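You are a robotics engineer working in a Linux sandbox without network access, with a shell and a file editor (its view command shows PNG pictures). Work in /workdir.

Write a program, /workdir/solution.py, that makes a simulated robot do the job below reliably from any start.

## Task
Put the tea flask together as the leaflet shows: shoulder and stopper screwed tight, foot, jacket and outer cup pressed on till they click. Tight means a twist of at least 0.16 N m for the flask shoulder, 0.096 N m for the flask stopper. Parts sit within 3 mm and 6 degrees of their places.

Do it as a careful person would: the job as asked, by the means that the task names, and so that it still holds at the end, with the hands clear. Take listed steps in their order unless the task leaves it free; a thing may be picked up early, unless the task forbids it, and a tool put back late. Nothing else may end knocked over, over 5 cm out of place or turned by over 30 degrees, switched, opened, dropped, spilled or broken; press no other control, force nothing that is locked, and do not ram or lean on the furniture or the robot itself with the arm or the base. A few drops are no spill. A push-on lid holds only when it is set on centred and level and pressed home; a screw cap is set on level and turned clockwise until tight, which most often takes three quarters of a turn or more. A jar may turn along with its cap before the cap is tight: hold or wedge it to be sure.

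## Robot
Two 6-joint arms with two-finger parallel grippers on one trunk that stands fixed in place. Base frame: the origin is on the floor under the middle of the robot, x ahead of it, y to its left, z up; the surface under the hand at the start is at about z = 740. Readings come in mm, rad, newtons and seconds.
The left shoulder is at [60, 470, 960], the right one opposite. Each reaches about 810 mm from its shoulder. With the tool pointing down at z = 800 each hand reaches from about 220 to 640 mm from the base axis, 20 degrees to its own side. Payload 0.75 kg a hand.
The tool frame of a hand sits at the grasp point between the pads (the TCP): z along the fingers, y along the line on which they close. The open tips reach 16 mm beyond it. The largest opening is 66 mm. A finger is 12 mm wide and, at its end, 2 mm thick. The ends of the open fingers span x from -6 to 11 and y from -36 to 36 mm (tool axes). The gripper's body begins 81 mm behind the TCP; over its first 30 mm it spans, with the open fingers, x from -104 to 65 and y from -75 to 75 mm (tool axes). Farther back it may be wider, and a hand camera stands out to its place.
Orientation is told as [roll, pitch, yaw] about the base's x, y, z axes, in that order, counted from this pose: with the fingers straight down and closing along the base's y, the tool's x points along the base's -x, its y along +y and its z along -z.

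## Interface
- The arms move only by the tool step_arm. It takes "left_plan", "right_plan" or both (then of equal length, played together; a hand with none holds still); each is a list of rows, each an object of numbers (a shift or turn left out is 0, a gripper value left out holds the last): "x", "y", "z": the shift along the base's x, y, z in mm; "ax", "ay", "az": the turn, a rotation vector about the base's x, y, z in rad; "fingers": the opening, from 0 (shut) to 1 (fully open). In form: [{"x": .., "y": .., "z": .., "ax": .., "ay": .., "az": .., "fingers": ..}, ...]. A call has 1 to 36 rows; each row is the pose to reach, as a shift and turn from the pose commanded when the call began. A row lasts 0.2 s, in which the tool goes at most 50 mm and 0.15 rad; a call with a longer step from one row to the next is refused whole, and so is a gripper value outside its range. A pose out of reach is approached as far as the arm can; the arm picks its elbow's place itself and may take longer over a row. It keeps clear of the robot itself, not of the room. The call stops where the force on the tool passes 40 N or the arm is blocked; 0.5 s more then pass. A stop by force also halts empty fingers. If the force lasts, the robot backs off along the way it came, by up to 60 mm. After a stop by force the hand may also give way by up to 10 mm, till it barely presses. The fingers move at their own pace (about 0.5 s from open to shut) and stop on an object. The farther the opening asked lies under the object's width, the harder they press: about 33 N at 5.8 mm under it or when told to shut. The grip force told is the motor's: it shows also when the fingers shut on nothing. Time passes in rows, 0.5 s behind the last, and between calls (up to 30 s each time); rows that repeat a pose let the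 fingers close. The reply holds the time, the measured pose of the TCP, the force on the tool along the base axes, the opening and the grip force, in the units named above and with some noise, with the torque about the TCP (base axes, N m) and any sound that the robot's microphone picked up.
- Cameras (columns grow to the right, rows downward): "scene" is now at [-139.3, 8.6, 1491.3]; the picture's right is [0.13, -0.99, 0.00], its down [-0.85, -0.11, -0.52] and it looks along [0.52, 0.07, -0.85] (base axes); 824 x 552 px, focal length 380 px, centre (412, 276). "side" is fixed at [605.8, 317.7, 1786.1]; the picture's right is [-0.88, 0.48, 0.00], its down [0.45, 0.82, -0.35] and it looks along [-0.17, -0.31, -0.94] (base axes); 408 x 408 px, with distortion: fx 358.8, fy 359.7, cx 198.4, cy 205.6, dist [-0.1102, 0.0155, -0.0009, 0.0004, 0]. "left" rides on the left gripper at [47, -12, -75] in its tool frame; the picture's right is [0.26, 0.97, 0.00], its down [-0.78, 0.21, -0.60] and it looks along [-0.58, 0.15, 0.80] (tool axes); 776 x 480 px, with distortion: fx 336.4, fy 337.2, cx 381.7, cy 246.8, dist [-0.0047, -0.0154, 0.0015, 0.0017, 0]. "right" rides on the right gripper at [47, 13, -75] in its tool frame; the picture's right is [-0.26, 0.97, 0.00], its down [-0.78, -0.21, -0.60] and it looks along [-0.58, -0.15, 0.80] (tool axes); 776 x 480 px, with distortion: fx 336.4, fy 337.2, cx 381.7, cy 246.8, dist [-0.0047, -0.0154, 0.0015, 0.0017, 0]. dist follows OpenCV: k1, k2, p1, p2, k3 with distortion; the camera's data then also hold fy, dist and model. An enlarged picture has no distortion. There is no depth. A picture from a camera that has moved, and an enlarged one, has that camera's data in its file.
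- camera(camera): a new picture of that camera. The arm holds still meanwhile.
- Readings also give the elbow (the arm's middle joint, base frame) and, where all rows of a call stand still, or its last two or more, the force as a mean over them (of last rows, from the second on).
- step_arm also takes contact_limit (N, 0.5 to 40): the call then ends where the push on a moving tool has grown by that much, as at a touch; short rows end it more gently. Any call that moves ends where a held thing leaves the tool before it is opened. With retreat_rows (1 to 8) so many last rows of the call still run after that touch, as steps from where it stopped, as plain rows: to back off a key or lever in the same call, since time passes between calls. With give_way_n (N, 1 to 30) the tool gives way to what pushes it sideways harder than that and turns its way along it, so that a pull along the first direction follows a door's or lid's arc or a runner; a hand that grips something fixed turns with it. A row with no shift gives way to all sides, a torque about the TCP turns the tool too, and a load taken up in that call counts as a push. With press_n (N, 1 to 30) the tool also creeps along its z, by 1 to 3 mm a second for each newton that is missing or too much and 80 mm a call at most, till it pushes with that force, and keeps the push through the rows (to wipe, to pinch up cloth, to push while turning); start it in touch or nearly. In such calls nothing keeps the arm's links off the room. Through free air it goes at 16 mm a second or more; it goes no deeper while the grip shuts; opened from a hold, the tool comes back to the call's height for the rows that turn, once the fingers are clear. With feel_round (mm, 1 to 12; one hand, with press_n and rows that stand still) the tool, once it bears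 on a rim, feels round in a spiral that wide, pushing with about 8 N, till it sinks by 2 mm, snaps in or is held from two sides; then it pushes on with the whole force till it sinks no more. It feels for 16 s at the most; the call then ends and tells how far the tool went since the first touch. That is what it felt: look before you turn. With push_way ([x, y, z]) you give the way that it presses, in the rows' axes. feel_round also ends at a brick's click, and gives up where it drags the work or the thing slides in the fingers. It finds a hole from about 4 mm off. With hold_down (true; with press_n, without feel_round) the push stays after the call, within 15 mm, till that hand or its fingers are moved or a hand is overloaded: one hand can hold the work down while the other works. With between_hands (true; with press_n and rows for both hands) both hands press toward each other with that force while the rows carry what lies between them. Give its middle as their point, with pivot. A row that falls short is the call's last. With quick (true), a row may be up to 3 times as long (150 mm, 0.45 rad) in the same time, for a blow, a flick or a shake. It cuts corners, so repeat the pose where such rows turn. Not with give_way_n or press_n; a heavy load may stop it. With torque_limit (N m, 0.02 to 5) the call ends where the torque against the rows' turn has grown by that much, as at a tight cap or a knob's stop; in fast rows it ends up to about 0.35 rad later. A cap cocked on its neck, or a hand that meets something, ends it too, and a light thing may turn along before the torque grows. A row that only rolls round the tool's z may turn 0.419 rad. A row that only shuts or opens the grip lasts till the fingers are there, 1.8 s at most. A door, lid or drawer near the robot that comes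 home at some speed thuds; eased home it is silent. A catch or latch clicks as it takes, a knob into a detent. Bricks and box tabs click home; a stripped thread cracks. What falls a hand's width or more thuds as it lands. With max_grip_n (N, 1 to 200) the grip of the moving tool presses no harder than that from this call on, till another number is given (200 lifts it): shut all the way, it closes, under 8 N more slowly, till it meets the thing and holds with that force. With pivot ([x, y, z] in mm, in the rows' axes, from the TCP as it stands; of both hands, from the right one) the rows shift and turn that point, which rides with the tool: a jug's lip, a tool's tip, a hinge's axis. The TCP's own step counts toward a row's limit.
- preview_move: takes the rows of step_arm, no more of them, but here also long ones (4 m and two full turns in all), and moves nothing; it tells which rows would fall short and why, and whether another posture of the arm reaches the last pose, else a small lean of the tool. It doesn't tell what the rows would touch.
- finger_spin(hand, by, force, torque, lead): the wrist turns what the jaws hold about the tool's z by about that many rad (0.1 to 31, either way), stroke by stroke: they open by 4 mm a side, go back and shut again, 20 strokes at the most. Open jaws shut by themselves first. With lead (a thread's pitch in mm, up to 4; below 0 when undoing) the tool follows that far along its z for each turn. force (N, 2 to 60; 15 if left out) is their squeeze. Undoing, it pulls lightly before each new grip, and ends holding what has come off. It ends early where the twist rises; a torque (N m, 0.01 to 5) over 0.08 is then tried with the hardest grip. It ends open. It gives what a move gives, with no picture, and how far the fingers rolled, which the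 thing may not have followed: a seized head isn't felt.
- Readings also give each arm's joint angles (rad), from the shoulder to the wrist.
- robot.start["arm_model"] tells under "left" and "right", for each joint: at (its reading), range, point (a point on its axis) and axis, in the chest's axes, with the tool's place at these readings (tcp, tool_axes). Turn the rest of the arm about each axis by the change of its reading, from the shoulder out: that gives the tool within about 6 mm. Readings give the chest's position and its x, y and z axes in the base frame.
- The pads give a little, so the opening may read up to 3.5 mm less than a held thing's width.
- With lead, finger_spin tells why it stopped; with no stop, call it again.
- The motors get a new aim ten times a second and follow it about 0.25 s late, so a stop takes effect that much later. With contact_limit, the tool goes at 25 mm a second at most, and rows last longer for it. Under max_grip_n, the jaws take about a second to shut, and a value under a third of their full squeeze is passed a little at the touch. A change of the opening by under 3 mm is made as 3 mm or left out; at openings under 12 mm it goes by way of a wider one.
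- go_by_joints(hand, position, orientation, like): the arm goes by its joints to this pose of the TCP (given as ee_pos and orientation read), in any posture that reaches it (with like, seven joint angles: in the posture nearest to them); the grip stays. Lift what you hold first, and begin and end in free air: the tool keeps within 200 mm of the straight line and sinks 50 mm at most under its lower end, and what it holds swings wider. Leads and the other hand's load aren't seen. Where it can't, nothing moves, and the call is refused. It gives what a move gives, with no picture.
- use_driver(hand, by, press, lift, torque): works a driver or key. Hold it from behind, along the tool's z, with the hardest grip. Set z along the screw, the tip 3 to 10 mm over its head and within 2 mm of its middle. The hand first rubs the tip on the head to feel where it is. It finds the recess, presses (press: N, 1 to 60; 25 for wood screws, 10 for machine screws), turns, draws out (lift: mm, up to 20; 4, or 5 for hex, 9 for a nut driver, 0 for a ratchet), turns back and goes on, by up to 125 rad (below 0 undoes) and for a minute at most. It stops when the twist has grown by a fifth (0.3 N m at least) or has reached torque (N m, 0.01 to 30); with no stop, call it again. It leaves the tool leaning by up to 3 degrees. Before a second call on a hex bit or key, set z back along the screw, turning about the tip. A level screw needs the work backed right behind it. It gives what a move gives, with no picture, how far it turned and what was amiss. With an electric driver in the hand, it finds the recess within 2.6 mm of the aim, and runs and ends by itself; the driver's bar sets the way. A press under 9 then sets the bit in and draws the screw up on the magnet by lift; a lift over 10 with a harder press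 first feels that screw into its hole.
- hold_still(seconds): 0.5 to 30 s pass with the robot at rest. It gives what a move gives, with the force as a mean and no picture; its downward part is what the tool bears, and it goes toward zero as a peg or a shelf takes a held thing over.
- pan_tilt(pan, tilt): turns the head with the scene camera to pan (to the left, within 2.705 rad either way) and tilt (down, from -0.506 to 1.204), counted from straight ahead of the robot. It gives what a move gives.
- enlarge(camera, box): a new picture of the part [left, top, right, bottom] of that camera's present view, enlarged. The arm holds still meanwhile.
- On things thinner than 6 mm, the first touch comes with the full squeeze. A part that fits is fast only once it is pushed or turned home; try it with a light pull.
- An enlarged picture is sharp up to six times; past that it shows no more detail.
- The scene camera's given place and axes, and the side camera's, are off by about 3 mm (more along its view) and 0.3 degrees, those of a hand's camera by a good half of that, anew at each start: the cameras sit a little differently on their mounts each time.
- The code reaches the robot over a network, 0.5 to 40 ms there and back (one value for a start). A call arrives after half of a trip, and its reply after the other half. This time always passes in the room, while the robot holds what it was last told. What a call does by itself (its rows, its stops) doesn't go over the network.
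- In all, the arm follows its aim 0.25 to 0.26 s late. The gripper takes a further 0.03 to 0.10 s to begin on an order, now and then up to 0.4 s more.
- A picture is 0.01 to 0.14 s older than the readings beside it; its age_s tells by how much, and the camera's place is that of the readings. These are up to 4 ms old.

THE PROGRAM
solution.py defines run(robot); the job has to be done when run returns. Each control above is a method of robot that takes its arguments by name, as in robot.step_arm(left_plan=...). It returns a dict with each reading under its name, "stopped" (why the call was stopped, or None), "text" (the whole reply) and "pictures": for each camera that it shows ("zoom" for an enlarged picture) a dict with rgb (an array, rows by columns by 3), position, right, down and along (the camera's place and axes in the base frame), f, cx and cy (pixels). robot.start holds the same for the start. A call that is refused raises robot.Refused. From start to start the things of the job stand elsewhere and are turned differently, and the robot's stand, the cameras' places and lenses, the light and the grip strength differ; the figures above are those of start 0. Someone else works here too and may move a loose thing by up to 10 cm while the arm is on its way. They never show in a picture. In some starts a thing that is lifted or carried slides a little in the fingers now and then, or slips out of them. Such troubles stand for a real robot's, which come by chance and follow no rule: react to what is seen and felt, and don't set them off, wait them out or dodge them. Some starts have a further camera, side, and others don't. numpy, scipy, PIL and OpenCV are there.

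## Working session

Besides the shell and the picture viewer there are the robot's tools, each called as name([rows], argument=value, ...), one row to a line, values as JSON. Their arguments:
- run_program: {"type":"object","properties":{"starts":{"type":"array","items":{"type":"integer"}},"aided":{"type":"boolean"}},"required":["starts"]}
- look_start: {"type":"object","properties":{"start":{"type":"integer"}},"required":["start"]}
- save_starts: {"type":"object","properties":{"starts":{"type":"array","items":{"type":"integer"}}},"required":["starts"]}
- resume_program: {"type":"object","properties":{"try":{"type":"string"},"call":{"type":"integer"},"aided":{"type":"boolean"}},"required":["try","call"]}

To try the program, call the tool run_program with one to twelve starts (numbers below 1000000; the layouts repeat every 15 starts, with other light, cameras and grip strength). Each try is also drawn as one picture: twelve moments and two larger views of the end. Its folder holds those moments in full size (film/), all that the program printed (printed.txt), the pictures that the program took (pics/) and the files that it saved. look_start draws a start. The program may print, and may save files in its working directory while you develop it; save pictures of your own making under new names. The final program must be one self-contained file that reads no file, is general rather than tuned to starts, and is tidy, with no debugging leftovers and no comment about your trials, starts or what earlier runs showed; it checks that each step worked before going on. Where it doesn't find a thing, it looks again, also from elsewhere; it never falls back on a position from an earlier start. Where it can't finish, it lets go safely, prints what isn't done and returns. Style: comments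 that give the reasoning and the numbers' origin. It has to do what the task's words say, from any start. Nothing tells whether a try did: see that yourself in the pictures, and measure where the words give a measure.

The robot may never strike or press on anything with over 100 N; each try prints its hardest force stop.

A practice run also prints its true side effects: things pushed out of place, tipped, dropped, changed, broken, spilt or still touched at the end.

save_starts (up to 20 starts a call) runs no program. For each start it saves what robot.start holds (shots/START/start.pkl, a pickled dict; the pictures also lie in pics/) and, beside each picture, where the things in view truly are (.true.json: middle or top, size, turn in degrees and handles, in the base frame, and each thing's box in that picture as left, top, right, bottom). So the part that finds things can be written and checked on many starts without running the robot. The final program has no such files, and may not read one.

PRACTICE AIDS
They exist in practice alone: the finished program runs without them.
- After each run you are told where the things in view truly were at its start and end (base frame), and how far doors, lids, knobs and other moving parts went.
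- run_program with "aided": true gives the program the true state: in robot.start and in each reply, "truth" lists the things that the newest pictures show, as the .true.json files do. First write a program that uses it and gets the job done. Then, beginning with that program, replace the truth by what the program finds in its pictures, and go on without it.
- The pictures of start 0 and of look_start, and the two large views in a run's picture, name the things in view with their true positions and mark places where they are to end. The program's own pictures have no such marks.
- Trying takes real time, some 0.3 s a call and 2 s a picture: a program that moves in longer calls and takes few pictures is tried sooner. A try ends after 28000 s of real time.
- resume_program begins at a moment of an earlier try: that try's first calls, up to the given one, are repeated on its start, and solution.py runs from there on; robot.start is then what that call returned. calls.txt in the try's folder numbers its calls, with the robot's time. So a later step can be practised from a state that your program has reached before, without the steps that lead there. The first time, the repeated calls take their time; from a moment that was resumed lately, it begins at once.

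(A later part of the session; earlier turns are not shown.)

```bash
cd /workdir/dev && wc -l src/* *.py && cat src/10_geom.py src/20_shapes.py src/25_parts.py
```

```text
    82 src/10_geom.py
   128 src/20_shapes.py
    91 src/25_parts.py
   258 src/30_vision.py
   221 src/40_arm.py
   278 src/50_plan.py
    78 src/55_eyes.py
   386 src/70_job.py
    11 build.py
    40 cases.py
    20 dbg.py
     2 ed.py
     4 exp.py
   130 fit0.py
    64 hooks.py
    38 kin.py
    11 load.py
    12 mont.py
    43 off.py
     6 ov.py
    15 prof0.py
    10 t1.py
     7 t10.py
    25 t2.py
     8 t3.py
    11 t4.py
    19 t5.py
    31 t6.py
    32 t7.py
    15 t8.py
    19 t9.py
  2095 total
"""Put the tea flask together."""
import collections
import functools
import itertools

import cv2
import numpy as np
from scipy.spatial import cKDTree
from scipy.spatial.transform import Rotation

# ---------------------------------------------------------------- geometry
# Lengths are in mm, angles in rad, poses are 4 x 4 matrices in the base frame.

TABLE = 740.0
X, Y, Z = np.eye(3)
DEG = np.pi / 180
norm, inv = np.linalg.norm, np.linalg.inv


class Trouble(Exception):
    """A step did not go as it should; it may be tried again."""


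def unit(v):
    return np.asarray(v, float) / norm(v)


def turn(vector):
    return Rotation.from_rotvec(vector).as_matrix()


def turn_vector(R):
    return Rotation.from_matrix(R).as_rotvec()


def turn_onto(a, b):
    """The smallest turn that takes the unit vector a to b."""
    axis = np.cross(a, b)
    if norm(axis) < 1e-9:
        return np.eye(3) if a @ b > 0 else turn(np.pi * unit(np.cross(a, [.6, .8, .1])))
    return turn(unit(axis) * np.arctan2(norm(axis), a @ b))


def angle_between(a, b):
    return np.arctan2(norm(np.cross(a, b)), a @ b)


def pose(place=(0, 0, 0), R=np.eye(3)):
    T = np.eye(4)
    T[:3, :3], T[:3, 3] = R, place
    return T


def shifted(T, by):
    return pose(T[:3, 3] + by, T[:3, :3])


def backed(T, by):
    """The tool's pose drawn back along its fingers."""
    return shifted(T, -by * T[:3, 2])


def turned(T, R, about):
    return pose(about + R @ (T[:3, 3] - about), R @ T[:3, :3])


def carried(T, points):
    return np.asarray(points, float) @ T[:3, :3].T + T[:3, 3]


def tool_axes(heading, lean=0.0):
    """Fingers down, then leant forward along the heading; the camera is at the rear."""
    return turn(heading * Z) @ turn((np.pi - lean) * Y)


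def bearing(v):
    return np.arctan2(v[1], v[0])


def level(angle):
    return np.array([np.cos(angle), np.sin(angle), 0.0])

# ------------------------------------------------------------------ shapes


class Lathe:
    """A solid of revolution: its section as (radius, height) corners, counter-clockwise."""

    def __init__(self, section, at=(0, 0, 0)):
        self.section, self.at = np.array(section, float), np.array(at, float)
        self.sides = np.roll(self.section, -1, 0) - self.section
        self.lengths = norm(self.sides, axis=1)
        self.normals = self.sides[:, ::-1] * [1, -1] / self.lengths[:, None]
        self.radius, self.height = self.section.max(0)

    def moved(self, by):
        return Lathe(self.section, self.at + by)

    def hides(self, points, eye):
        """Whether the line from each point to the eye meets one of the section's cones."""
        P, D = points - self.at, eye - points
        real = self.section[:, 0] + np.abs(self.sides[:, 0]) > 0
        (r, z), (dr, dz) = self.section[real].T, self.sides[real].T
        dz = np.where(np.abs(dz) < 1e-3, 1e-3, dz)
        r0, r1 = r + dr / dz * (P[:, 2:] - z), dr / dz * D[:, 2:]
        a = (D[:, :2] ** 2).sum(1)[:, None] - r1 ** 2
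        b = (P[:, :2] * D[:, :2]).sum(1)[:, None] - r0 * r1
        square = b * b - a * ((P[:, :2] ** 2).sum(1)[:, None] - r0 ** 2)
        root, hit = np.sqrt(np.maximum(square, 0)), False
        for t in ((-b + root) / a, (-b - root) / a):
            along = (P[:, 2:] + t * D[:, 2:] - z) / dz
            hit = hit | ((square > 0) & (t > 0) & (t < 1) & (along >= 0) & (along <= 1)).any(1)
        return hit

    def edges(self, eye, step):
        """Points on the edges that face the eye, with their tangents, outward normals, and
        whether they are outline (a jump in depth) rather than a mere crease."""
        eye, found = eye - self.at, []
        for i, (r, z) in enumerate(self.section):
            if r == 0:
                continue
            count = int(np.clip(2 * np.pi * r / step, 24, 200))
            angles = (np.arange(count) + .5) * 2 * np.pi / count
            out = np.c_[np.cos(angles), np.sin(angles), np.zeros(count)]
            P = r * out + z * Z
            sight = (eye - P) / norm(eye - P, axis=1, keepdims=True)
            faces = [self.normals[j, 0] * out + self.normals[j, 1] * Z for j in (i - 1, i)]
            facing = [(face * sight).sum(1) for face in faces]
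            outline = facing[0] * facing[1] < 0
            # A crease is of use only where no other edge runs right beside it.
            wide = np.minimum(facing[0] * self.lengths[i - 1], facing[1] * self.lengths[i]) > step
            keep = outline | wide
            found.append((P[keep], np.cross(Z, out)[keep], (faces[0] + faces[1])[keep], outline[keep]))
            # The two lines along which the sight grazes the side that begins at this corner.
            nr, nz = self.normals[i]
            if nr > 0.2 and self.lengths[i] > 2.5:
                cosine = (nr * r + nz * (z - eye[2])) / (nr * norm(eye[:2]))
                count = int(np.clip(self.lengths[i] / step, 2, 80))
                line = self.section[i] + (np.arange(count)[:, None] + .5) / count * self.sides[i]
                for sign in (1, -1) if abs(cosine) < 1 else ():
                    out = level(bearing(eye) + sign * np.arccos(cosine))
                    tangent = unit(self.sides[i, 0] * out + self.sides[i, 1] * Z)
                    found.append((line[:, :1] * out + line[:, 1:] * Z, np.tile(tangent, (count, 1)),
                                  np.tile(nr * out + nz * Z, (count, 1)), np.ones(count, bool)))
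        P, tangents, normals, outline = map(np.concatenate, zip(*found))
        return P + self.at, tangents, normals, outline


class Wire:
    """Straight outline edges, each as its two ends."""

    def __init__(self, lines):
        self.lines = np.array(lines, float)

    def hides(self, points, eye):
        return np.zeros(len(points), bool)

    def edges(self, eye, step):
        shares = np.linspace(.12, .88, 16)[:, None]
        P = np.concatenate([a + shares * (b - a) for a, b in self.lines])
        tangents = np.repeat([unit(b - a) for a, b in self.lines], len(shares), 0)
        return P, tangents, 0 * P, np.ones(len(P), bool)


class Slab:
    """A box whose x and y ranges taper from one z to another: a piece of a hand."""

    def __init__(self, z0, x0, y0, z1, x1=None, y1=None):
        self.z = np.array([z0, z1], float)
        self.ranges = np.array([[x0, y0], [x1 or x0, y1 or y0]], float)

    def hides(self, points, eye, margin=1.5):
        """Clips the lines of sight against the six faces, widened by the margin."""
        planes = [(-Z, -self.z.min()), (Z, self.z.max())]
        for axis, end in itertools.product((0, 1), (0, 1)):
            slope = np.diff(self.ranges[:, axis, end])[0] / np.diff(self.z)[0]
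            sign = 2 * end - 1
            planes.append((sign * (np.eye(3)[axis] - slope * Z),
                           sign * (self.ranges[0, axis, end] - slope * self.z[0])))
        normals, offsets = map(np.array, zip(*planes))
        rate = (eye - points) @ normals.T
        t = (offsets + margin - points @ normals.T) / np.where(rate == 0, 1e-9, rate)
        return np.where(rate < 0, t, 0).max(1).clip(0) < np.where(rate >= 0, t, 1).min(1).clip(None, 1)

    def skin(self, spacing=18):
        """Points all over the surface."""
        extents = np.r_[np.diff(self.ranges)[..., 0].max(0), np.ptp(self.z)]
        shares = np.array(list(itertools.product(*(np.linspace(0, 1, int(e / spacing) + 2) for e in extents))))
        shares = shares[((shares == 0) | (shares == 1)).any(1)]
        ranges = self.ranges[0] + shares[:, 2, None, None] * (self.ranges[1] - self.ranges[0])
        return np.c_[ranges[..., 0] + shares[:, :2] * np.diff(ranges)[..., 0],
                     self.z[0] + shares[:, 2] * (self.z[1] - self.z[0])]


def hand_slabs(opening):
    """The hand in its tool frame, measured from pictures of it: fingers, rail, wrist, the
    camera on its stalk and the bracket opposite."""
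    def across(side, thickness):
        return sorted([side * opening / 2, side * (opening / 2 + thickness)])
    fingers = [Slab(15.5, (-0.5, 9), across(side, 2.5), -58, (-27, 29), across(side, 27)) for side in (1, -1)]
    carriages = [Slab(-58, (-24, 24), across(side, 27), -76) for side in (1, -1)]
    return fingers + carriages + [Slab(-76, (-30, 30), (-75, 75), -106), Slab(-106, (-38, 32), (-32, 32), -235),
                                  Slab(-66, (30, 65), (-25, 25), -93), Slab(-86, (-104, -30), (-33, 33), -134)]


def finger_edges(opening):
    """The fingers' outline as the hand's own camera sees it: the tip and the edges leading to it."""
    lines = np.array([((8.8, -0.2, 14.2), (-0.7, -0.4, 13.8)), ((0.0, -0.5, 15.3), (-11.7, 2.7, -17.4)),
                      ((8.5, 1.0, 15.7), (15.4, 14.9, -17.7))])
    return Wire([(line + opening / 2 * Y) * [1, side, 1] for line in lines for side in (1, -1)])
# ------------------------------------------------------------------- parts


class Part:
    """A part of the flask. Its frame has the origin in the middle of its base and z up its axis.

    section  its outline, measured from enlarged pictures
    seat     the height of its base over the table in the finished flask
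    gates    heights of its base at which it is lined up, the last 3 mm over the narrowest entry
    host     the part on which it is centred
    pinch    the point between the pads, how far that lies behind the fingertips, the width there
    squeeze  the grip force in N: low for rubber and foam, which would bulge
    push     the most force in N that it may take to go home
    twist    the torque in N m that makes it tight, if it is screwed on
    wall     the wall's thickness, if it can be carried by that
    """

    def __init__(self, name, section, seat=0.0, gates=(), host=None, pinch=None, squeeze=200, push=10,
                 twist=0.0, click=False, eye=None, wall=0.0):
        self.name, self.seat, self.gates, self.host = name, seat, gates, host
        self.shapes = [Lathe(section)] + ([eye] if eye else [])
        self.radius, self.height = self.shapes[0].radius, self.shapes[0].height
        self.pinch, self.behind, self.width = pinch or (None, 0, 0)
        self.squeeze, self.push, self.twist, self.click = squeeze, push, twist, click
        self.wall, self.long = wall, self.height > 100
        self.T = None

    @property
    def centre(self):
        return carried(self.T, self.height / 2 * Z)

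    @property
    def axis(self):
        return self.T[:3, 2]

    def body(self, shift=0.0, twist=0.0):
        return Body(self.shapes, self.T, shift, twist, self.height / 2 * Z)

    def skin(self):
        """Points on the cylinders that enclose it."""
        return np.array([shape.at + shape.radius * level(angle) + z * Z for shape in self.shapes
                         for z in np.linspace(0, shape.height, int(shape.height / 25) + 2)
                         for angle in np.arange(10) * np.pi / 5])

    def distances(self, points):
        """From the points to those cylinders."""
        P, found = carried(inv(self.T), points), []
        for shape in self.shapes:
            out = np.hypot(P[..., 0] - shape.at[0], P[..., 1] - shape.at[1]) - shape.radius
            over = np.abs(P[..., 2] - shape.height / 2) - shape.height / 2
            found.append(np.where((out > 0) & (over > 0), np.hypot(out, over), np.maximum(out, over)))
        return np.min(found, 0)


def flask_parts():
    """In the leaflet's order. Push fits take up to 25 N, so 32 N may be used on them."""
    return [
        # The boot is wider than the hand opens: it is pinched by its wall.
        Part('boot', [(0, 0), (33.7, 0), (34.5, .8), (34.5, 12.2), (33.7, 13), (31, 13), (30, 12), (30, 4), (0, 4)],
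             squeeze=10, wall=4.5),
        Part('foot', [(0, 0), (28.7, 0), (29.5, .8), (29.5, 16), (26.3, 16), (26.3, 28.5), (24.8, 30), (22, 30),
                      (20.8, 28.8), (20.8, 16), (0, 16)],
             4, (16,), 'boot', ((0, 0, 24), 6, 52.6), push=32, click=True),
        Part('cushion', [(0, 0), (19, 0), (19.8, .8), (19.8, 23.2), (19, 24), (8.5, 24), (5.3, 20.5), (5.3, 3), (0, 3)],
             20, (37,), 'foot', ((0, 0, 20), 4, 39.6), squeeze=12),
        Part('liner', [(0, 0), (4.5, 0), (4.5, 13), (17, 13), (23.3, 19), (23.3, 144.2), (21.6, 150), (16.2, 150),
                       (16.2, 170), (13.4, 170), (13.4, 25), (0, 25)],
             30, (47,), 'cushion', ((0, 0, 88), 12, 46.6), push=28),
        Part('jacket', [(27, 0), (29.3, 0), (29.3, 118), (32.5, 119), (32.5, 121), (29.3, 122), (29.3, 146),
                        (26, 146), (26, 158), (24.5, 158), (24.5, 144), (27, 144)],
             20, (205, 185, 140, 100, 63, 37), 'liner', ((0, 0, 92), 12, 58.6), push=32, click=True),
        # So is the loop: it is taken by its eye.
        Part('loop', [(31.5, 0), (33.2, 0), (34, .8), (34, 15.2), (33.2, 16), (31, 16), (30, 15), (30, 1.5)],
             142, (182, 169), 'jacket', ((47.5, 0, 9), 6, 33), wall=4,
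             eye=Lathe([(11.5, 0), (15.7, 0), (16.5, .8), (16.5, 15.2), (15.7, 16), (11.5, 16)], (47.5, 0, 0))),
        # Gripped from outside, the gasket would go oval.
        Part('gasket', [(17.2, 0), (21.7, 0), (22.5, .8), (22.5, 9.2), (21.7, 10), (17.2, 10)],
             180, (203,), 'liner', squeeze=10, push=32, wall=5.3),
        Part('strainer', [(0, 0), (11.5, 0), (12.8, 1.5), (12.8, 46), (16.4, 46), (16.4, 53), (15.4, 54),
                          (11.8, 54), (11.8, 2), (0, 2)],
             154, (203,), 'liner', ((0, 0, 50.5), 3.5, 32.8), squeeze=15),
        Part('shoulder', [(26.5, 0), (29.7, 0), (29.7, 30), (20.5, 30), (20.5, 53), (19.5, 54), (17.5, 54),
                          (16.5, 53), (16.5, 26), (26.5, 26)],
             166, (194, 181), 'jacket', ((0, 0, 43), 10, 41), twist=0.16),
        Part('stopper', [(0, 0), (14.5, 0), (15.8, 1.3), (15.8, 10), (19.3, 10), (19.3, 25), (18.3, 26), (0, 26)],
             210, (223,), 'shoulder', ((0, 0, 18), 6.5, 38.6), twist=0.096),
        Part('inner cup', [(22, 0), (24.5, 0), (24.5, 45.5), (23, 47), (0, 47), (0, 44), (22, 44)],
             196, (239, 223), 'shoulder', ((0, 0, 37), 10, 49), squeeze=15),
        Part('outer cup', [(26, 0), (28.5, 0), (28.5, 50.5), (27, 52), (0, 52), (0, 49), (26, 49)],
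             196, (246,), 'inner cup', ((0, 0, 40), 12, 57), push=32, click=True)]
```

```bash
cd /workdir/dev && cat src/30_vision.py
```

```text
# ------------------------------------------------------------------ vision


class Unknown:
    """A pose to be fitted. It stays near its first value by the given spreads: of its middle
    (mm) and of its turn about it (rad), along the base axes. A spread of 0 holds it fixed."""

    def __init__(self, T, shift=0.0, twist=0.0, middle=(0, 0, 0)):
        self.T, self.first, self.middle = T, T, np.array(middle, float)
        self.spread = np.r_[np.broadcast_to(shift, 3), np.broadcast_to(twist, 3)] + 1e-5

    @property
    def centre(self):
        return carried(self.T, self.middle)

    def offset(self):
        return np.r_[self.centre - carried(self.first, self.middle),
                     turn_vector(self.T[:3, :3] @ self.first[:3, :3].T)]

    def nudge(self, by):
        self.T = shifted(turned(self.T, turn(by[3:]), self.centre), by[:3])


class Body(Unknown):
    """Shapes that move as one."""

    def __init__(self, shapes, T, shift=0.0, twist=0.0, middle=(0, 0, 0)):
        super().__init__(T, shift, twist, middle)
        self.shapes = shapes

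    def hides(self, points, eye):
        back = inv(self.T)
        points, eye = carried(back, points), carried(back, eye)
        hidden = np.zeros(len(points), bool)
        for shape in self.shapes:
            hidden[~hidden] = shape.hides(points[~hidden], eye)
        return hidden


def camera_pose(picture):
    axes = np.array([picture['right'], picture['down'], picture['along']], float).T
    return pose(picture['position'], Rotation.from_matrix(axes).as_matrix())


class View(Unknown):
    """A picture without distortion and the pose of its camera. A hand's camera carries that
    hand along: a body whose pose is given in the camera's frame."""

    def __init__(self, picture, T=None, shift=0.0, twist=0.0, hand=None):
        super().__init__(camera_pose(picture) if T is None else T, shift, twist)
        self.hand, self.blockers = hand, []
        self.rgb, self.f = picture['rgb'], picture['f']
        self.size = np.array(self.rgb.shape[1::-1])
        self.origin = np.array([picture['cx'], picture['cy']]) - 0.5
        # The root evens out the contrast of edges between dark and between light things.
        self.image = 20 * np.sqrt(cv2.GaussianBlur(self.rgb.astype('f4'), (0, 0), 0.8) + 8)
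        self.edge_maps = None

    def project(self, points):
        """Pixels and depths."""
        C = carried(inv(self.T), points)
        return self.origin + self.f * C[..., :2] / np.maximum(C[..., 2:], 1), C[..., 2]

    def rays(self, pixels):
        pixels = np.atleast_2d(pixels)
        return np.c_[(pixels - self.origin) / self.f, np.ones(len(pixels))] @ self.T[:3, :3].T

    def pulls(self, points, directions):
        """How far each point's pixel goes along its direction as the point moves."""
        pixels, depths = self.project(points)
        inward = ((pixels - self.origin) * directions).sum(1)
        return np.c_[self.f * directions, -inward] / depths[:, None] @ self.T[:3, :3].T

    def edges_of(self, body, others=(), spacing=5):
        """The body's edges that should show: points, pixels, unit normals, outline or not."""
        eye = self.T[:3, 3]
        step = spacing * max(self.project(body.centre)[1], 40) / self.f
        parts = [shape.edges(carried(inv(body.T), eye), step) for shape in body.shapes]
        P, tangents, normals, outline = map(np.concatenate, zip(*parts))
        P, R = carried(body.T, P), body.T[:3, :3]
        pixels, depths = self.project(P)
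        keep = (depths > 15) & (pixels > 4).all(1) & (pixels < self.size - 5).all(1)
        lifted = P + 0.08 * normals @ R.T
        blockers = [body] + [other for other in [*others, *self.blockers] if other is not body]
        if self.hand:
            blockers.append(Body(self.hand.shapes, self.T @ self.hand.T))
        for blocker in blockers:
            keep[keep] = ~blocker.hides(lifted[keep], eye)
        along = self.project(P[keep] + 0.1 * tangents[keep] @ R.T)[0] - pixels[keep]
        across = along[:, ::-1] * [1, -1] / (norm(along, axis=1, keepdims=True) + 1e-12)
        return P[keep], pixels[keep], across, outline[keep]

    def match(self, pixels, across, blur):
        """The distance from each pixel to the picture's edges across it, averaged over the
        four strongest by strength and nearness (within about blur pixels), and a weight."""
        steps = np.arange(-int(3 * blur) - 3, int(3 * blur) + 4.)
        strip = 0
        for aside in (-2, 0, 2):
            grid = ((pixels + aside * across[:, ::-1] * [1, -1])[:, None]
                    + steps[:, None] * across[:, None]).astype('f4')
            strip = strip + cv2.remap(self.image, grid, None, cv2.INTER_LINEAR,
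                                      borderMode=cv2.BORDER_REPLICATE) / 3
        slope = norm(strip[:, 2:] - strip[:, :-2], axis=2) / 2
        a, b, c = slope[:, :-2], slope[:, 1:-1], slope[:, 2:]
        peaks = np.where((b >= a) & (b > c), b, 0)
        best = np.argsort(-peaks, 1)[:, :4]
        where = np.take_along_axis(steps[2:-2] + (a - c) / 2 / np.minimum(a - 2 * b + c, -1e-6), best, 1)
        strength = np.take_along_axis(peaks, best, 1)
        # Grain gives slopes of 1 to 2, the faintest true edges about 5.
        weights = strength ** 3 / (strength ** 3 + 4.5 ** 3) * np.exp(-0.5 * (where / blur) ** 2)
        total = weights.sum(1)
        return (weights * where).sum(1) / (total + 1e-12), total / (total + 0.15)

    def likeness(self, body, others, moves):
        """How well (0 to 1) the body's outline lies on the picture's edges after each of the
        moves (in pixels), or None if too little of it shows. Works at half size, with the
        edges sorted into 8 directions."""
        _, pixels, across, outline = self.edges_of(body, others, 8)
        if outline.sum() < 10:
            return None
        if self.edge_maps is None:
            small = cv2.resize(self.image, None, fx=.5, fy=.5, interpolation=cv2.INTER_AREA)
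            gx, gy = cv2.Sobel(small, -1, 1, 0) / 8, cv2.Sobel(small, -1, 0, 1) / 8
            slopes = [norm(gx * np.float32(np.cos(a)) + gy * np.float32(np.sin(a)), axis=2)
                      for a in np.arange(8) * np.pi / 8]
            clear = [np.maximum(slopes[k] - slopes[k - 4] - 1, 0) for k in range(8)]
            self.edge_maps = [cv2.GaussianBlur(cv2.dilate(c / (c + 5), np.ones((3, 3))), (0, 0), 1.2)
                              for c in clear]
        moves = np.round(moves / 2).astype(int).clip(-200, 200)
        span = np.abs(moves).max()
        maps = [np.pad(m, span, constant_values=0.2) for m in self.edge_maps]
        total = np.zeros((2 * span + 1, 2 * span + 1), 'f4')
        directions = np.round(bearing(across[outline].T) * 8 / np.pi).astype(int) % 8
        for (u, v), k in zip((pixels[outline] / 2).astype(int), directions):
            total += maps[k][v:v + 2 * span + 1, u:u + 2 * span + 1]
        return total[moves[:, 1] + span, moves[:, 0] + span] / outline.sum()

    def support(self, body, others=()):
        """The share of the body's visible outline that lies on edges, and its number of points."""
        _, pixels, across, outline = self.edges_of(body, others)
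        if outline.sum() < 10:
            return 0.0, 0
        return float(self.match(pixels[outline], across[outline], 1.0)[1].mean() / 0.86), int(outline.sum())


def adjust(unknowns, sightings):
    """One Gauss-Newton step. A sighting is a view, a body, points of the body, directions in
    the picture, how far the points should go along them, and weights."""
    slots = {id(u): slice(6 * i, 6 * i + 6) for i, u in enumerate(unknowns)}
    firmness = np.concatenate([u.spread for u in unknowns]) ** -2.0
    H, g = np.diag(firmness), -firmness * np.concatenate([u.offset() for u in unknowns])
    for view, body, points, directions, misses, weights in sightings:
        pulls, J = view.pulls(points, directions), np.zeros((len(points), len(g)))
        for unknown, sign in ((body, 1), (view, -1)):
            if id(unknown) in slots:
                J[:, slots[id(unknown)]] = sign * np.c_[pulls, np.cross(points - unknown.centre, pulls)]
        H += J.T @ (J * weights[:, None])
        g += J.T @ (weights * misses)
    step = np.linalg.solve(H, g)
    for unknown in unknowns:
        unknown.nudge(step[slots[id(unknown)]])


def fit(views, bodies, blockers=(), blurs=(6, 4, 3, 2, 1.4, 1, 1)):
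    """Lays the bodies' edges on the pictures', matching them ever more narrowly."""
    for blur in blurs:
        sightings = []
        for view, body in itertools.product(views, bodies):
            points, pixels, across, outline = view.edges_of(body, [*bodies, *blockers])
            if len(points) >= 5:
                misses, weights = view.match(pixels, across, blur)
                sightings.append((view, body, points, across, misses,
                                  weights * np.where(outline, 1, 0.4) / (2 * blur) ** 2))
        adjust([*views, *bodies], sightings)


def likely_shifts(views, body, others, reaches):
    """The shifts, at most three, that lay the body best on the pictures. The reaches are
    vectors that say how far it may be off, either way."""
    steps = [np.linspace(-1, 1, 2 * int(norm(reach) / (0.5 * len(reaches))) + 1) for reach in reaches]
    shares = np.stack(np.meshgrid(*steps), -1).reshape(-1, len(reaches))
    shifts, scores, moves = shares @ reaches, [], []
    for view in views:
        move = view.project(body.centre + shifts)[0] - view.project(body.centre)[0]
        score = view.likeness(body, others, move)
        if score is not None:
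            scores, moves = scores + [score], moves + [move]
    if not scores:
        return [np.zeros(3)]
    score, moves, found = np.mean(scores, 0) - 0.04 * (shares ** 2).sum(1), np.hstack(moves), []
    worth_trying = score.max() - 0.15
    while len(found) < 3 and score.max() > worth_trying:
        best = score.argmax()
        found.append(shifts[best])
        score[norm(moves - moves[best], axis=1) < 11] = -1
    return found


def try_places(views, bodies, others, steps):
    """Fits from each likely place of the steps in turn, and keeps the best support."""
    everything = [*bodies, *others]
    if not steps:
        fit(views, bodies, others)
        supports = np.array([view.support(body, everything) for view in views for body in bodies])
        return np.average(supports[:, 0], weights=np.sqrt(supports[:, 1]) + 1e-9)
    (body, stray, reaches), unknowns = steps[0], [*views, *bodies]
    looked_at, start, outcomes = views if stray is body else [stray], [u.T for u in unknowns], []
    for shift in likely_shifts(looked_at, body, everything, reaches):
        if stray is body:
            body.T = shifted(body.T, shift)
        else:
            move = stray.project(body.centre + shift)[0] - stray.project(body.centre)[0]
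            adjust([stray], [(stray, body, np.tile(body.centre, (2, 1)), np.eye(2), move, np.ones(2))])
        if steps[1:]:
            fit(looked_at, [body], everything, (6, 4, 2))
        outcomes.append((try_places(views, bodies, others, steps[1:]), [u.T for u in unknowns]))
        for unknown, T in zip(unknowns, start):
            unknown.T = T
        if outcomes[-1][0] > 0.9:
            break
    support, poses = max(outcomes, key=lambda outcome: outcome[0])
    for unknown, T in zip(unknowns, poses):
        unknown.T = T
    return support


def search(views, bodies, others, steps):
    """A fit from afar; gives its support. Each step names a body, what is out of place (the body
    or a view), and by how much it may be. Thin parts have edges side by side, and a fit may
    settle on the wrong ones, so a doubtful fit is shaken and made again."""
    support, dice = try_places(views, bodies, others, steps), np.random.default_rng(0)
    for _ in range(8):
        if not 0.35 < support < 0.88:
            break
        best = [(unknown, unknown.T) for unknown in [*views, *bodies]]
        for body, stray, _ in steps:
            if stray is body:
                body.nudge(0.3 * body.spread * dice.normal(size=6))
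            else:
                pixel = stray.project(body.centre)[0]
                stray.nudge(0.6 * stray.spread * dice.normal(size=6))
                back = turn_onto(unit(stray.rays(pixel)[0]), unit(body.centre - stray.centre))
                stray.T = turned(stray.T, back, stray.centre)
        shaken = try_places(views, bodies, others, [])
        if shaken > support + 0.02:
            support = shaken
        else:
            for unknown, T in best:
                unknown.T = T
    return support


def sideways(view, reach):
    return reach * view.T[:3, :2].T


def on_table(reach):
    return reach * np.array([X, Y])
```

```bash
cd /workdir/dev && cat src/40_arm.py src/55_eyes.py
```

```text
# -------------------------------------------------------------------- arms

# Link lengths and the crank in the upper arm, fitted to the joint and pose readings.
UPPER_ARM, FOREARM, WRIST, CRANK = 305.9, 300.0, 199.7, 0.1965
# The joints' ranges less a margin; the elbow also keeps away from being straight.
LOWEST = np.array([-2.9, -1.7, 0.42, -2.9, -1.72, -2.93])
HIGHEST = np.array([2.9, 1.19, 2.9, 2.9, 2.08, 2.93])
# N mm per rad, from pushing on the table.
STIFFNESS = np.array([255, 255, 255, 120, 120, 120]) * 1000.0
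DOWN = np.diag([-1.0, 1.0, -1.0])
OPEN = 66.0
TIP = np.array([4.0, 0.0, 15.0])


def spin(axis, angles):
    return turn(np.multiply.outer(angles, axis))


def difference(A, B):
    """The shift and the turn that take pose A to pose B."""
    return np.r_[B[:3, 3] - A[:3, 3], turn_vector(B[:3, :3] @ A[:3, :3].T)]


def eased(count):
    """Shares of a way, from 0 to 1, for a move that starts and ends slowly."""
    return (1 - np.cos(np.linspace(0, np.pi, int(count) + 2))) / 2


class Arm:
    """One arm. The rows it sends are worked out joint by joint, because each joint stops short
    of its order by a lag that depends on the way it last moved.

    read    the joint angles as read          offset  what the cameras show them to be off by
    order   the joint angles last ordered     aim     the true angles which that was to give
    held    the part in the fingers           grip    that part's pose in the tool frame
    """

    def __init__(self, robot, name):
        self.robot, self.name = robot, name
        left = name == 'left'
        self.shoulder = np.array([60.0, 470.0 if left else -470.0, 960.0])
        self.signs = np.array([-1, 1, 1, -1, 1, -1]) if left else np.ones(6)
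        self.offset, self.held, self.grip, self.heard = np.zeros(6), None, None, ''
        self.side, self.extra_lag = np.ones(6, int), np.zeros((2, 6))
        self.note(robot.start)
        self.order, self.aim = self.read, self.q

    # ---- kinematics

    def links(self, q):
        """The elbow, the wrist and the tool's axes, for one posture or many."""
        q = np.asarray(q).T
        swing = spin(Z, q[0])
        elbow = self.shoulder + UPPER_ARM * (swing @ spin(Y, q[1] + CRANK))[..., 2]
        fore = swing @ spin(Y, q[1] + q[2])
        return elbow, elbow + FOREARM * fore[..., 2], fore @ spin(Z, q[3]) @ spin(Y, q[4]) @ spin(Z, q[5])

    def tool(self, q):
        _, wrist, R = self.links(q)
        return pose(wrist + WRIST * R[:, 2], R)

    def jacobian(self, q):
        elbow, wrist, R = self.links(q)
        across, fore = level(q[0] + np.pi / 2), unit(wrist - elbow)
        axes = np.array([Z, across, across, fore, turn(q[3] * fore) @ across, R[:, 2]])
        points = np.array([self.shoulder, self.shoulder, elbow, wrist, wrist, wrist])
        return np.c_[np.cross(axes, wrist + WRIST * R[:, 2] - points), axes].T

    def posture(self, T):
        """Joint angles for a pose, with the forearm rolled least; None if out of reach."""
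        reach = T[:3, 3] - WRIST * T[:3, 2] - self.shoulder
        span = norm(reach)
        if not 50 < span < UPPER_ARM + FOREARM:
            return None
        slope = np.arctan2(norm(reach[:2]), reach[2])
        upper = slope - np.arccos((UPPER_ARM ** 2 + span ** 2 - FOREARM ** 2) / (2 * UPPER_ARM * span))
        fore = slope + np.arccos((FOREARM ** 2 + span ** 2 - UPPER_ARM ** 2) / (2 * FOREARM * span))
        M = (spin(Z, bearing(reach)) @ spin(Y, fore)).T @ T[:3, :3]
        s = 1 if M[0, 2] > 0 else -1
        q = np.array([bearing(reach), upper - CRANK, fore - upper + CRANK, np.arctan2(s * M[1, 2], s * M[0, 2]),
                      s * np.arccos(np.clip(M[2, 2], -1, 1)), np.arctan2(s * M[2, 1], -s * M[2, 0])])
        return q if ((q > LOWEST) & (q < HIGHEST)).all() else None

    def solve(self, T, near, free_yaw=False, damping=6.0):
        """Joint angles near the given ones that put the tool at T. The damping keeps a straight
        wrist from whirling; so does leaving the turn about the vertical free, where it is."""
        weights, q = np.array([1, 1, 1, 150, 150, 15 if free_yaw else 150]), near
        for _ in range(4):
            J = np.r_[self.jacobian(q) * weights[:, None], damping * np.eye(6)]
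            q = q + np.linalg.lstsq(J, np.r_[difference(self.tool(q), T) * weights, damping * (near - q)], None)[0]
        return q

    # ---- state

    @property
    def q(self):
        return self.read + self.offset

    @property
    def T(self):
        return self.tool(self.q)

    def note(self, reply):
        name = self.name
        angles = Rotation.from_euler('xyz', reply[name + '_orientation'])
        self.read_pose = pose(reply[name + '_ee_pos'], angles.as_matrix() @ DOWN)
        self.read = self.solve(self.read_pose, self.signs * np.delete(reply[name + '_joint angles'], 2), damping=50)
        self.force = np.array(reply.get(name + '_mean force', reply[name + '_ft_force']))
        self.moment = np.array(reply[name + '_moment'])
        self.opening = reply[name + '_opening']
        self.heard += reply['text']
        if self.held:
            self.held.T = self.T @ self.grip

    def learn(self, T):
        """Takes T as the tool's true pose."""
        change = self.solve(T, self.q, damping=20) - self.q
        self.offset, self.aim = self.offset + change, self.aim + change

    def forget(self):
        """With the wrist nearly straight, a small error passes for large opposite rolls of its
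        two ends. Such offsets hold for that posture alone."""
        doubtful = np.where(np.abs(self.offset) > 2.5 * DEG, self.offset, 0)
        self.offset, self.aim = self.offset - doubtful, self.aim - doubtful

    def lag(self, q):
        """Reading less order at rest, for the side each joint last moved to. Measured by moving
        to and fro; the shoulder's friction grows with the load on it."""
        _, wrist, R = self.links(q)
        lever = norm((wrist + WRIST / 2 * R[:, 2] - self.shoulder)[:2])
        rising = np.array([-0.17, 0.17, 0.05, -0.1, -0.13, -0.05])
        falling = np.array([0.13, 0.55 + 0.0042 * lever, 0.85, 0.13, 0.33, 0.3])
        return np.where(self.side, rising, falling) * DEG + self.extra_lag[self.side, np.arange(6)]

    # ---- moves

    def send(self, orders, fingers=None, **options):
        """Plays joint orders as rows, split to keep within a row's 50 mm and 0.15 rad."""
        poses, last = [], self.order
        for order in orders:
            step = difference(self.tool(last), self.tool(order))
            count = int(max(norm(step[:3]) / 42, norm(step[3:]) / 0.125, np.abs(order - last).max() / 0.14)) + 1
            poses += list(np.linspace(last, order, count + 1)[1:])
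            last = order
        poses += [last] * 2
        while poses:
            count = 36 if np.abs(np.array(poses[:36]) - self.order).sum(1).max() < 2.8 else 18
            batch, poses = poses[:count], poses[count:]
            rows = [dict(zip(('x', 'y', 'z', 'ax', 'ay', 'az'), difference(self.tool(self.order), self.tool(order)).tolist()))
                    for order in batch]
            if fingers is not None:
                rows[0]['fingers'] = float(np.clip(fingers / OPEN, 0, 1))
            reply = self.robot.step_arm(**{self.name + '_plan': rows}, **options)
            self.note(reply)
            self.order = batch[-1]
            if reply['stopped']:
                self.order, self.aim = self.read, self.q
                raise Trouble(f"the {self.name} arm was stopped: {reply['stopped']}")

    def follow(self, path, touching=False):
        """Goes through the postures, the first being the present aim. Where the hand may be
        touching something, the place at which it ends up says nothing of the lag."""
        path = np.asarray(path)
        was = self.side, self.q  #dbg
        moving, steps, orders = np.ptp(path, axis=0) > 0.03 * DEG, np.diff(path, axis=0), []
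        for q, step in zip(path, np.r_[steps[:1], steps]):
            self.side = np.where(moving & (step != 0), step > 0, self.side).astype(int)
            orders.append(q - self.offset - self.lag(q))
        self.send(orders)
        self.aim = path[-1]
        trace(self, was, path, touching)  #dbg
        if not touching:
            slot = self.side, np.arange(6)
            self.extra_lag[slot] = np.clip(self.extra_lag[slot] + 0.3 * (self.q - self.aim), -DEG, DEG)
            self.aim = self.q

    def swing(self, postures):
        """Joint-space moves through the postures."""
        path = [self.aim]
        for q in postures:
            travel = max(np.abs(q - path[-1]).max() / 0.085, norm(difference(self.tool(path[-1]), self.tool(q))[:3]) / 25)
            path += list(path[-1] + eased(travel + 1)[1:, None] * (q - path[-1]))
        self.follow(path)

    def slide(self, T, touching=False, pace=8.0, free_yaw=False):
        """A straight move of about pace mm a row."""
        start, path = self.tool(self.aim), [self.aim]
        way = difference(start, T)
        for share in eased(max(norm(way[:3]), 150 * norm(way[3:])) / pace)[1:]:
            path.append(self.solve(pose(start[:3, 3] + share * way[:3], turn(share * way[3:]) @ start[:3, :3]),
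                                   path[-1], free_yaw))
        self.follow(path, touching)

    def home_in(self, T, point, tolerances, free_yaw=False):
        """A move ends about 1 mm off, by chance. This one is made again till the readings put
        that point of the tool within the tolerances, along the base axes, of its place."""
        for _ in range(5):
            self.slide(T, free_yaw=free_yaw)
            if norm((carried(self.T, point) - carried(T, point)) / tolerances) < 1:
                break

    def bear(self, T, push):
        """Stays at T and pushes straight down with about that many N: each joint is ordered on
        by as much as winds its spring up to the torque for that force."""
        self.aim = self.solve(T, self.aim, free_yaw=True)
        order = self.aim - self.offset - self.lag(self.aim) - push * self.jacobian(self.aim)[2] / STIFFNESS
        self.send(np.linspace(self.order, order, 4)[1:])

    def fingers(self, opening, squeeze=200):
        self.send([self.order] * 4, opening, max_grip_n=squeeze)

    def settle(self, q):
        """Orders a posture outright, in free air, so that the order is known again."""
        self.side, self.extra_lag = (q > self.q).astype(int), np.zeros((2, 6))
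        self.order = q - self.offset - self.lag(q)
        T = self.tool(self.order)
        self.note(self.robot.go_by_joints(
            hand=self.name, position=T[:3, 3].tolist(), like=np.insert(self.signs * self.order, 2, 0).tolist(),
            orientation=Rotation.from_matrix(T[:3, :3] @ DOWN).as_euler('xyz').tolist()))
        self.aim = self.q

# ----------------------------------------------------------------- cameras

# The ranges of x and y in which things are looked for.
AREA = (200, 860), (-450, 760)


class Eyes:
    """Takes enlarged pictures, which have no distortion. The scene camera, once aimed, stays
    still and sets the frame in which everything else is measured."""

    def __init__(self, robot, arms):
        self.robot, self.arms, self.lenses, self.mounts = robot, arms, {}, {}
        for arm in arms:
            self.lenses[arm.name] = robot.camera(camera=arm.name)['pictures'][arm.name]
            self.mounts[arm.name] = inv(arm.read_pose) @ camera_pose(self.lenses[arm.name])
        self.aim_head(np.array([470.0, 150.0, TABLE + 40]))

    def aim_head(self, point):
        sight = point - self.robot.camera(camera='scene')['pictures']['scene']['position']
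        self.robot.pan_tilt(pan=float(bearing(sight)), tilt=float(np.arctan2(-sight[2], norm(sight[:2]))))
        self.robot.hold_still(seconds=1)
        self.lenses['scene'] = self.robot.camera(camera='scene')['pictures']['scene']

    def enlarge(self, name, T, middle, size):
        """A picture that is size mm high at the point, and has it in the middle if it can."""
        lens = self.lenses[name]
        frame = np.array(lens['rgb'].shape[1::-1])
        seen = carried(inv(T), middle)
        half = frame / 2 * np.clip(size * lens['f'] / max(seen[2], 1) / frame[1], 1 / 6, 0.96)
        centre = np.clip([lens['cx'], lens['cy']] + lens['f'] * seen[:2] / max(seen[2], 1), half, frame - half)
        box = np.r_[centre - half, centre + half].round().astype(int).tolist()
        return self.robot.enlarge(camera=name, box=box)['pictures']['zoom']

    def from_head(self, middle, size):
        view = View(self.enlarge('scene', camera_pose(self.lenses['scene']), middle, size))
        view.blockers = [Body(hand_slabs(arm.opening), arm.T) for arm in self.arms]
        return view

    def overview(self):
        """The part of the table that the arms reach, in tiles enlarged 3.5 times and joined."""
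        lens, zoom = self.lenses['scene'], 3.5
        frame = np.array(lens['rgb'].shape[1::-1])
        corners = View(lens).project(list(itertools.product(AREA[0], AREA[1], (TABLE, TABLE + 60))))[0]
        low, high = corners.min(0).clip(0), corners.max(0).clip(None, frame)
        centre, tile = zoom * ([lens['cx'], lens['cy']] - low), frame / zoom
        whole = np.zeros((*(zoom * (high - low)).astype(int)[::-1], 3), 'uint8')
        starts = [np.linspace(a, b - size, int((b - a) / (size - 6)) + 1) for a, b, size in zip(low, high, tile)]
        for start in itertools.product(*starts):
            box = np.r_[start, start + tile].round().astype(int).tolist()
            piece = self.robot.enlarge(camera='scene', box=box)['pictures']['zoom']
            scale = zoom * lens['f'] / piece['f']
            place = np.c_[scale * np.eye(2), centre - 0.5 - scale * (np.array([piece['cx'], piece['cy']]) - 0.5)]
            cv2.warpAffine(piece['rgb'], place, whole.shape[1::-1], whole, borderMode=cv2.BORDER_TRANSPARENT)
        view = View(dict(lens, rgb=whole, f=zoom * lens['f'], cx=centre[0], cy=centre[1]))
        view.blockers = [Body(hand_slabs(arm.opening), arm.T) for arm in self.arms]
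        return view

    def from_hand(self, arm, middle, size, shift=0.0, twist=0.0):
        mount = self.mounts[arm.name]
        T = arm.T @ mount
        view = View(self.enlarge(arm.name, T, middle, size), T, shift, twist, Body(hand_slabs(arm.opening)[:4], inv(mount)))
        view.blockers = [Body(hand_slabs(other.opening), other.T) for other in self.arms if other is not arm]
        return view

    def learn(self, arm, view):
        arm.learn(view.T @ inv(self.mounts[arm.name]))

    def calibrate(self, arm):
        """A hand's camera sits a millimetre or two off its given place: its own fingers show how."""
        view = self.from_hand(arm, carried(arm.T, TIP), 500, 2.0, 0.003)
        view.hand, view.blockers = None, []
        fingers = Body([finger_edges(arm.opening)], arm.T, middle=TIP)
        support = search([view], [fingers], [], [(fingers, view, sideways(view, 5))])
        show('calibrate', [view], [fingers])  #dbg
        log('calibrate', view.offset()[:3], support)  #dbg
        if support > 0.55:
            self.mounts[arm.name] = inv(arm.T) @ view.T
```

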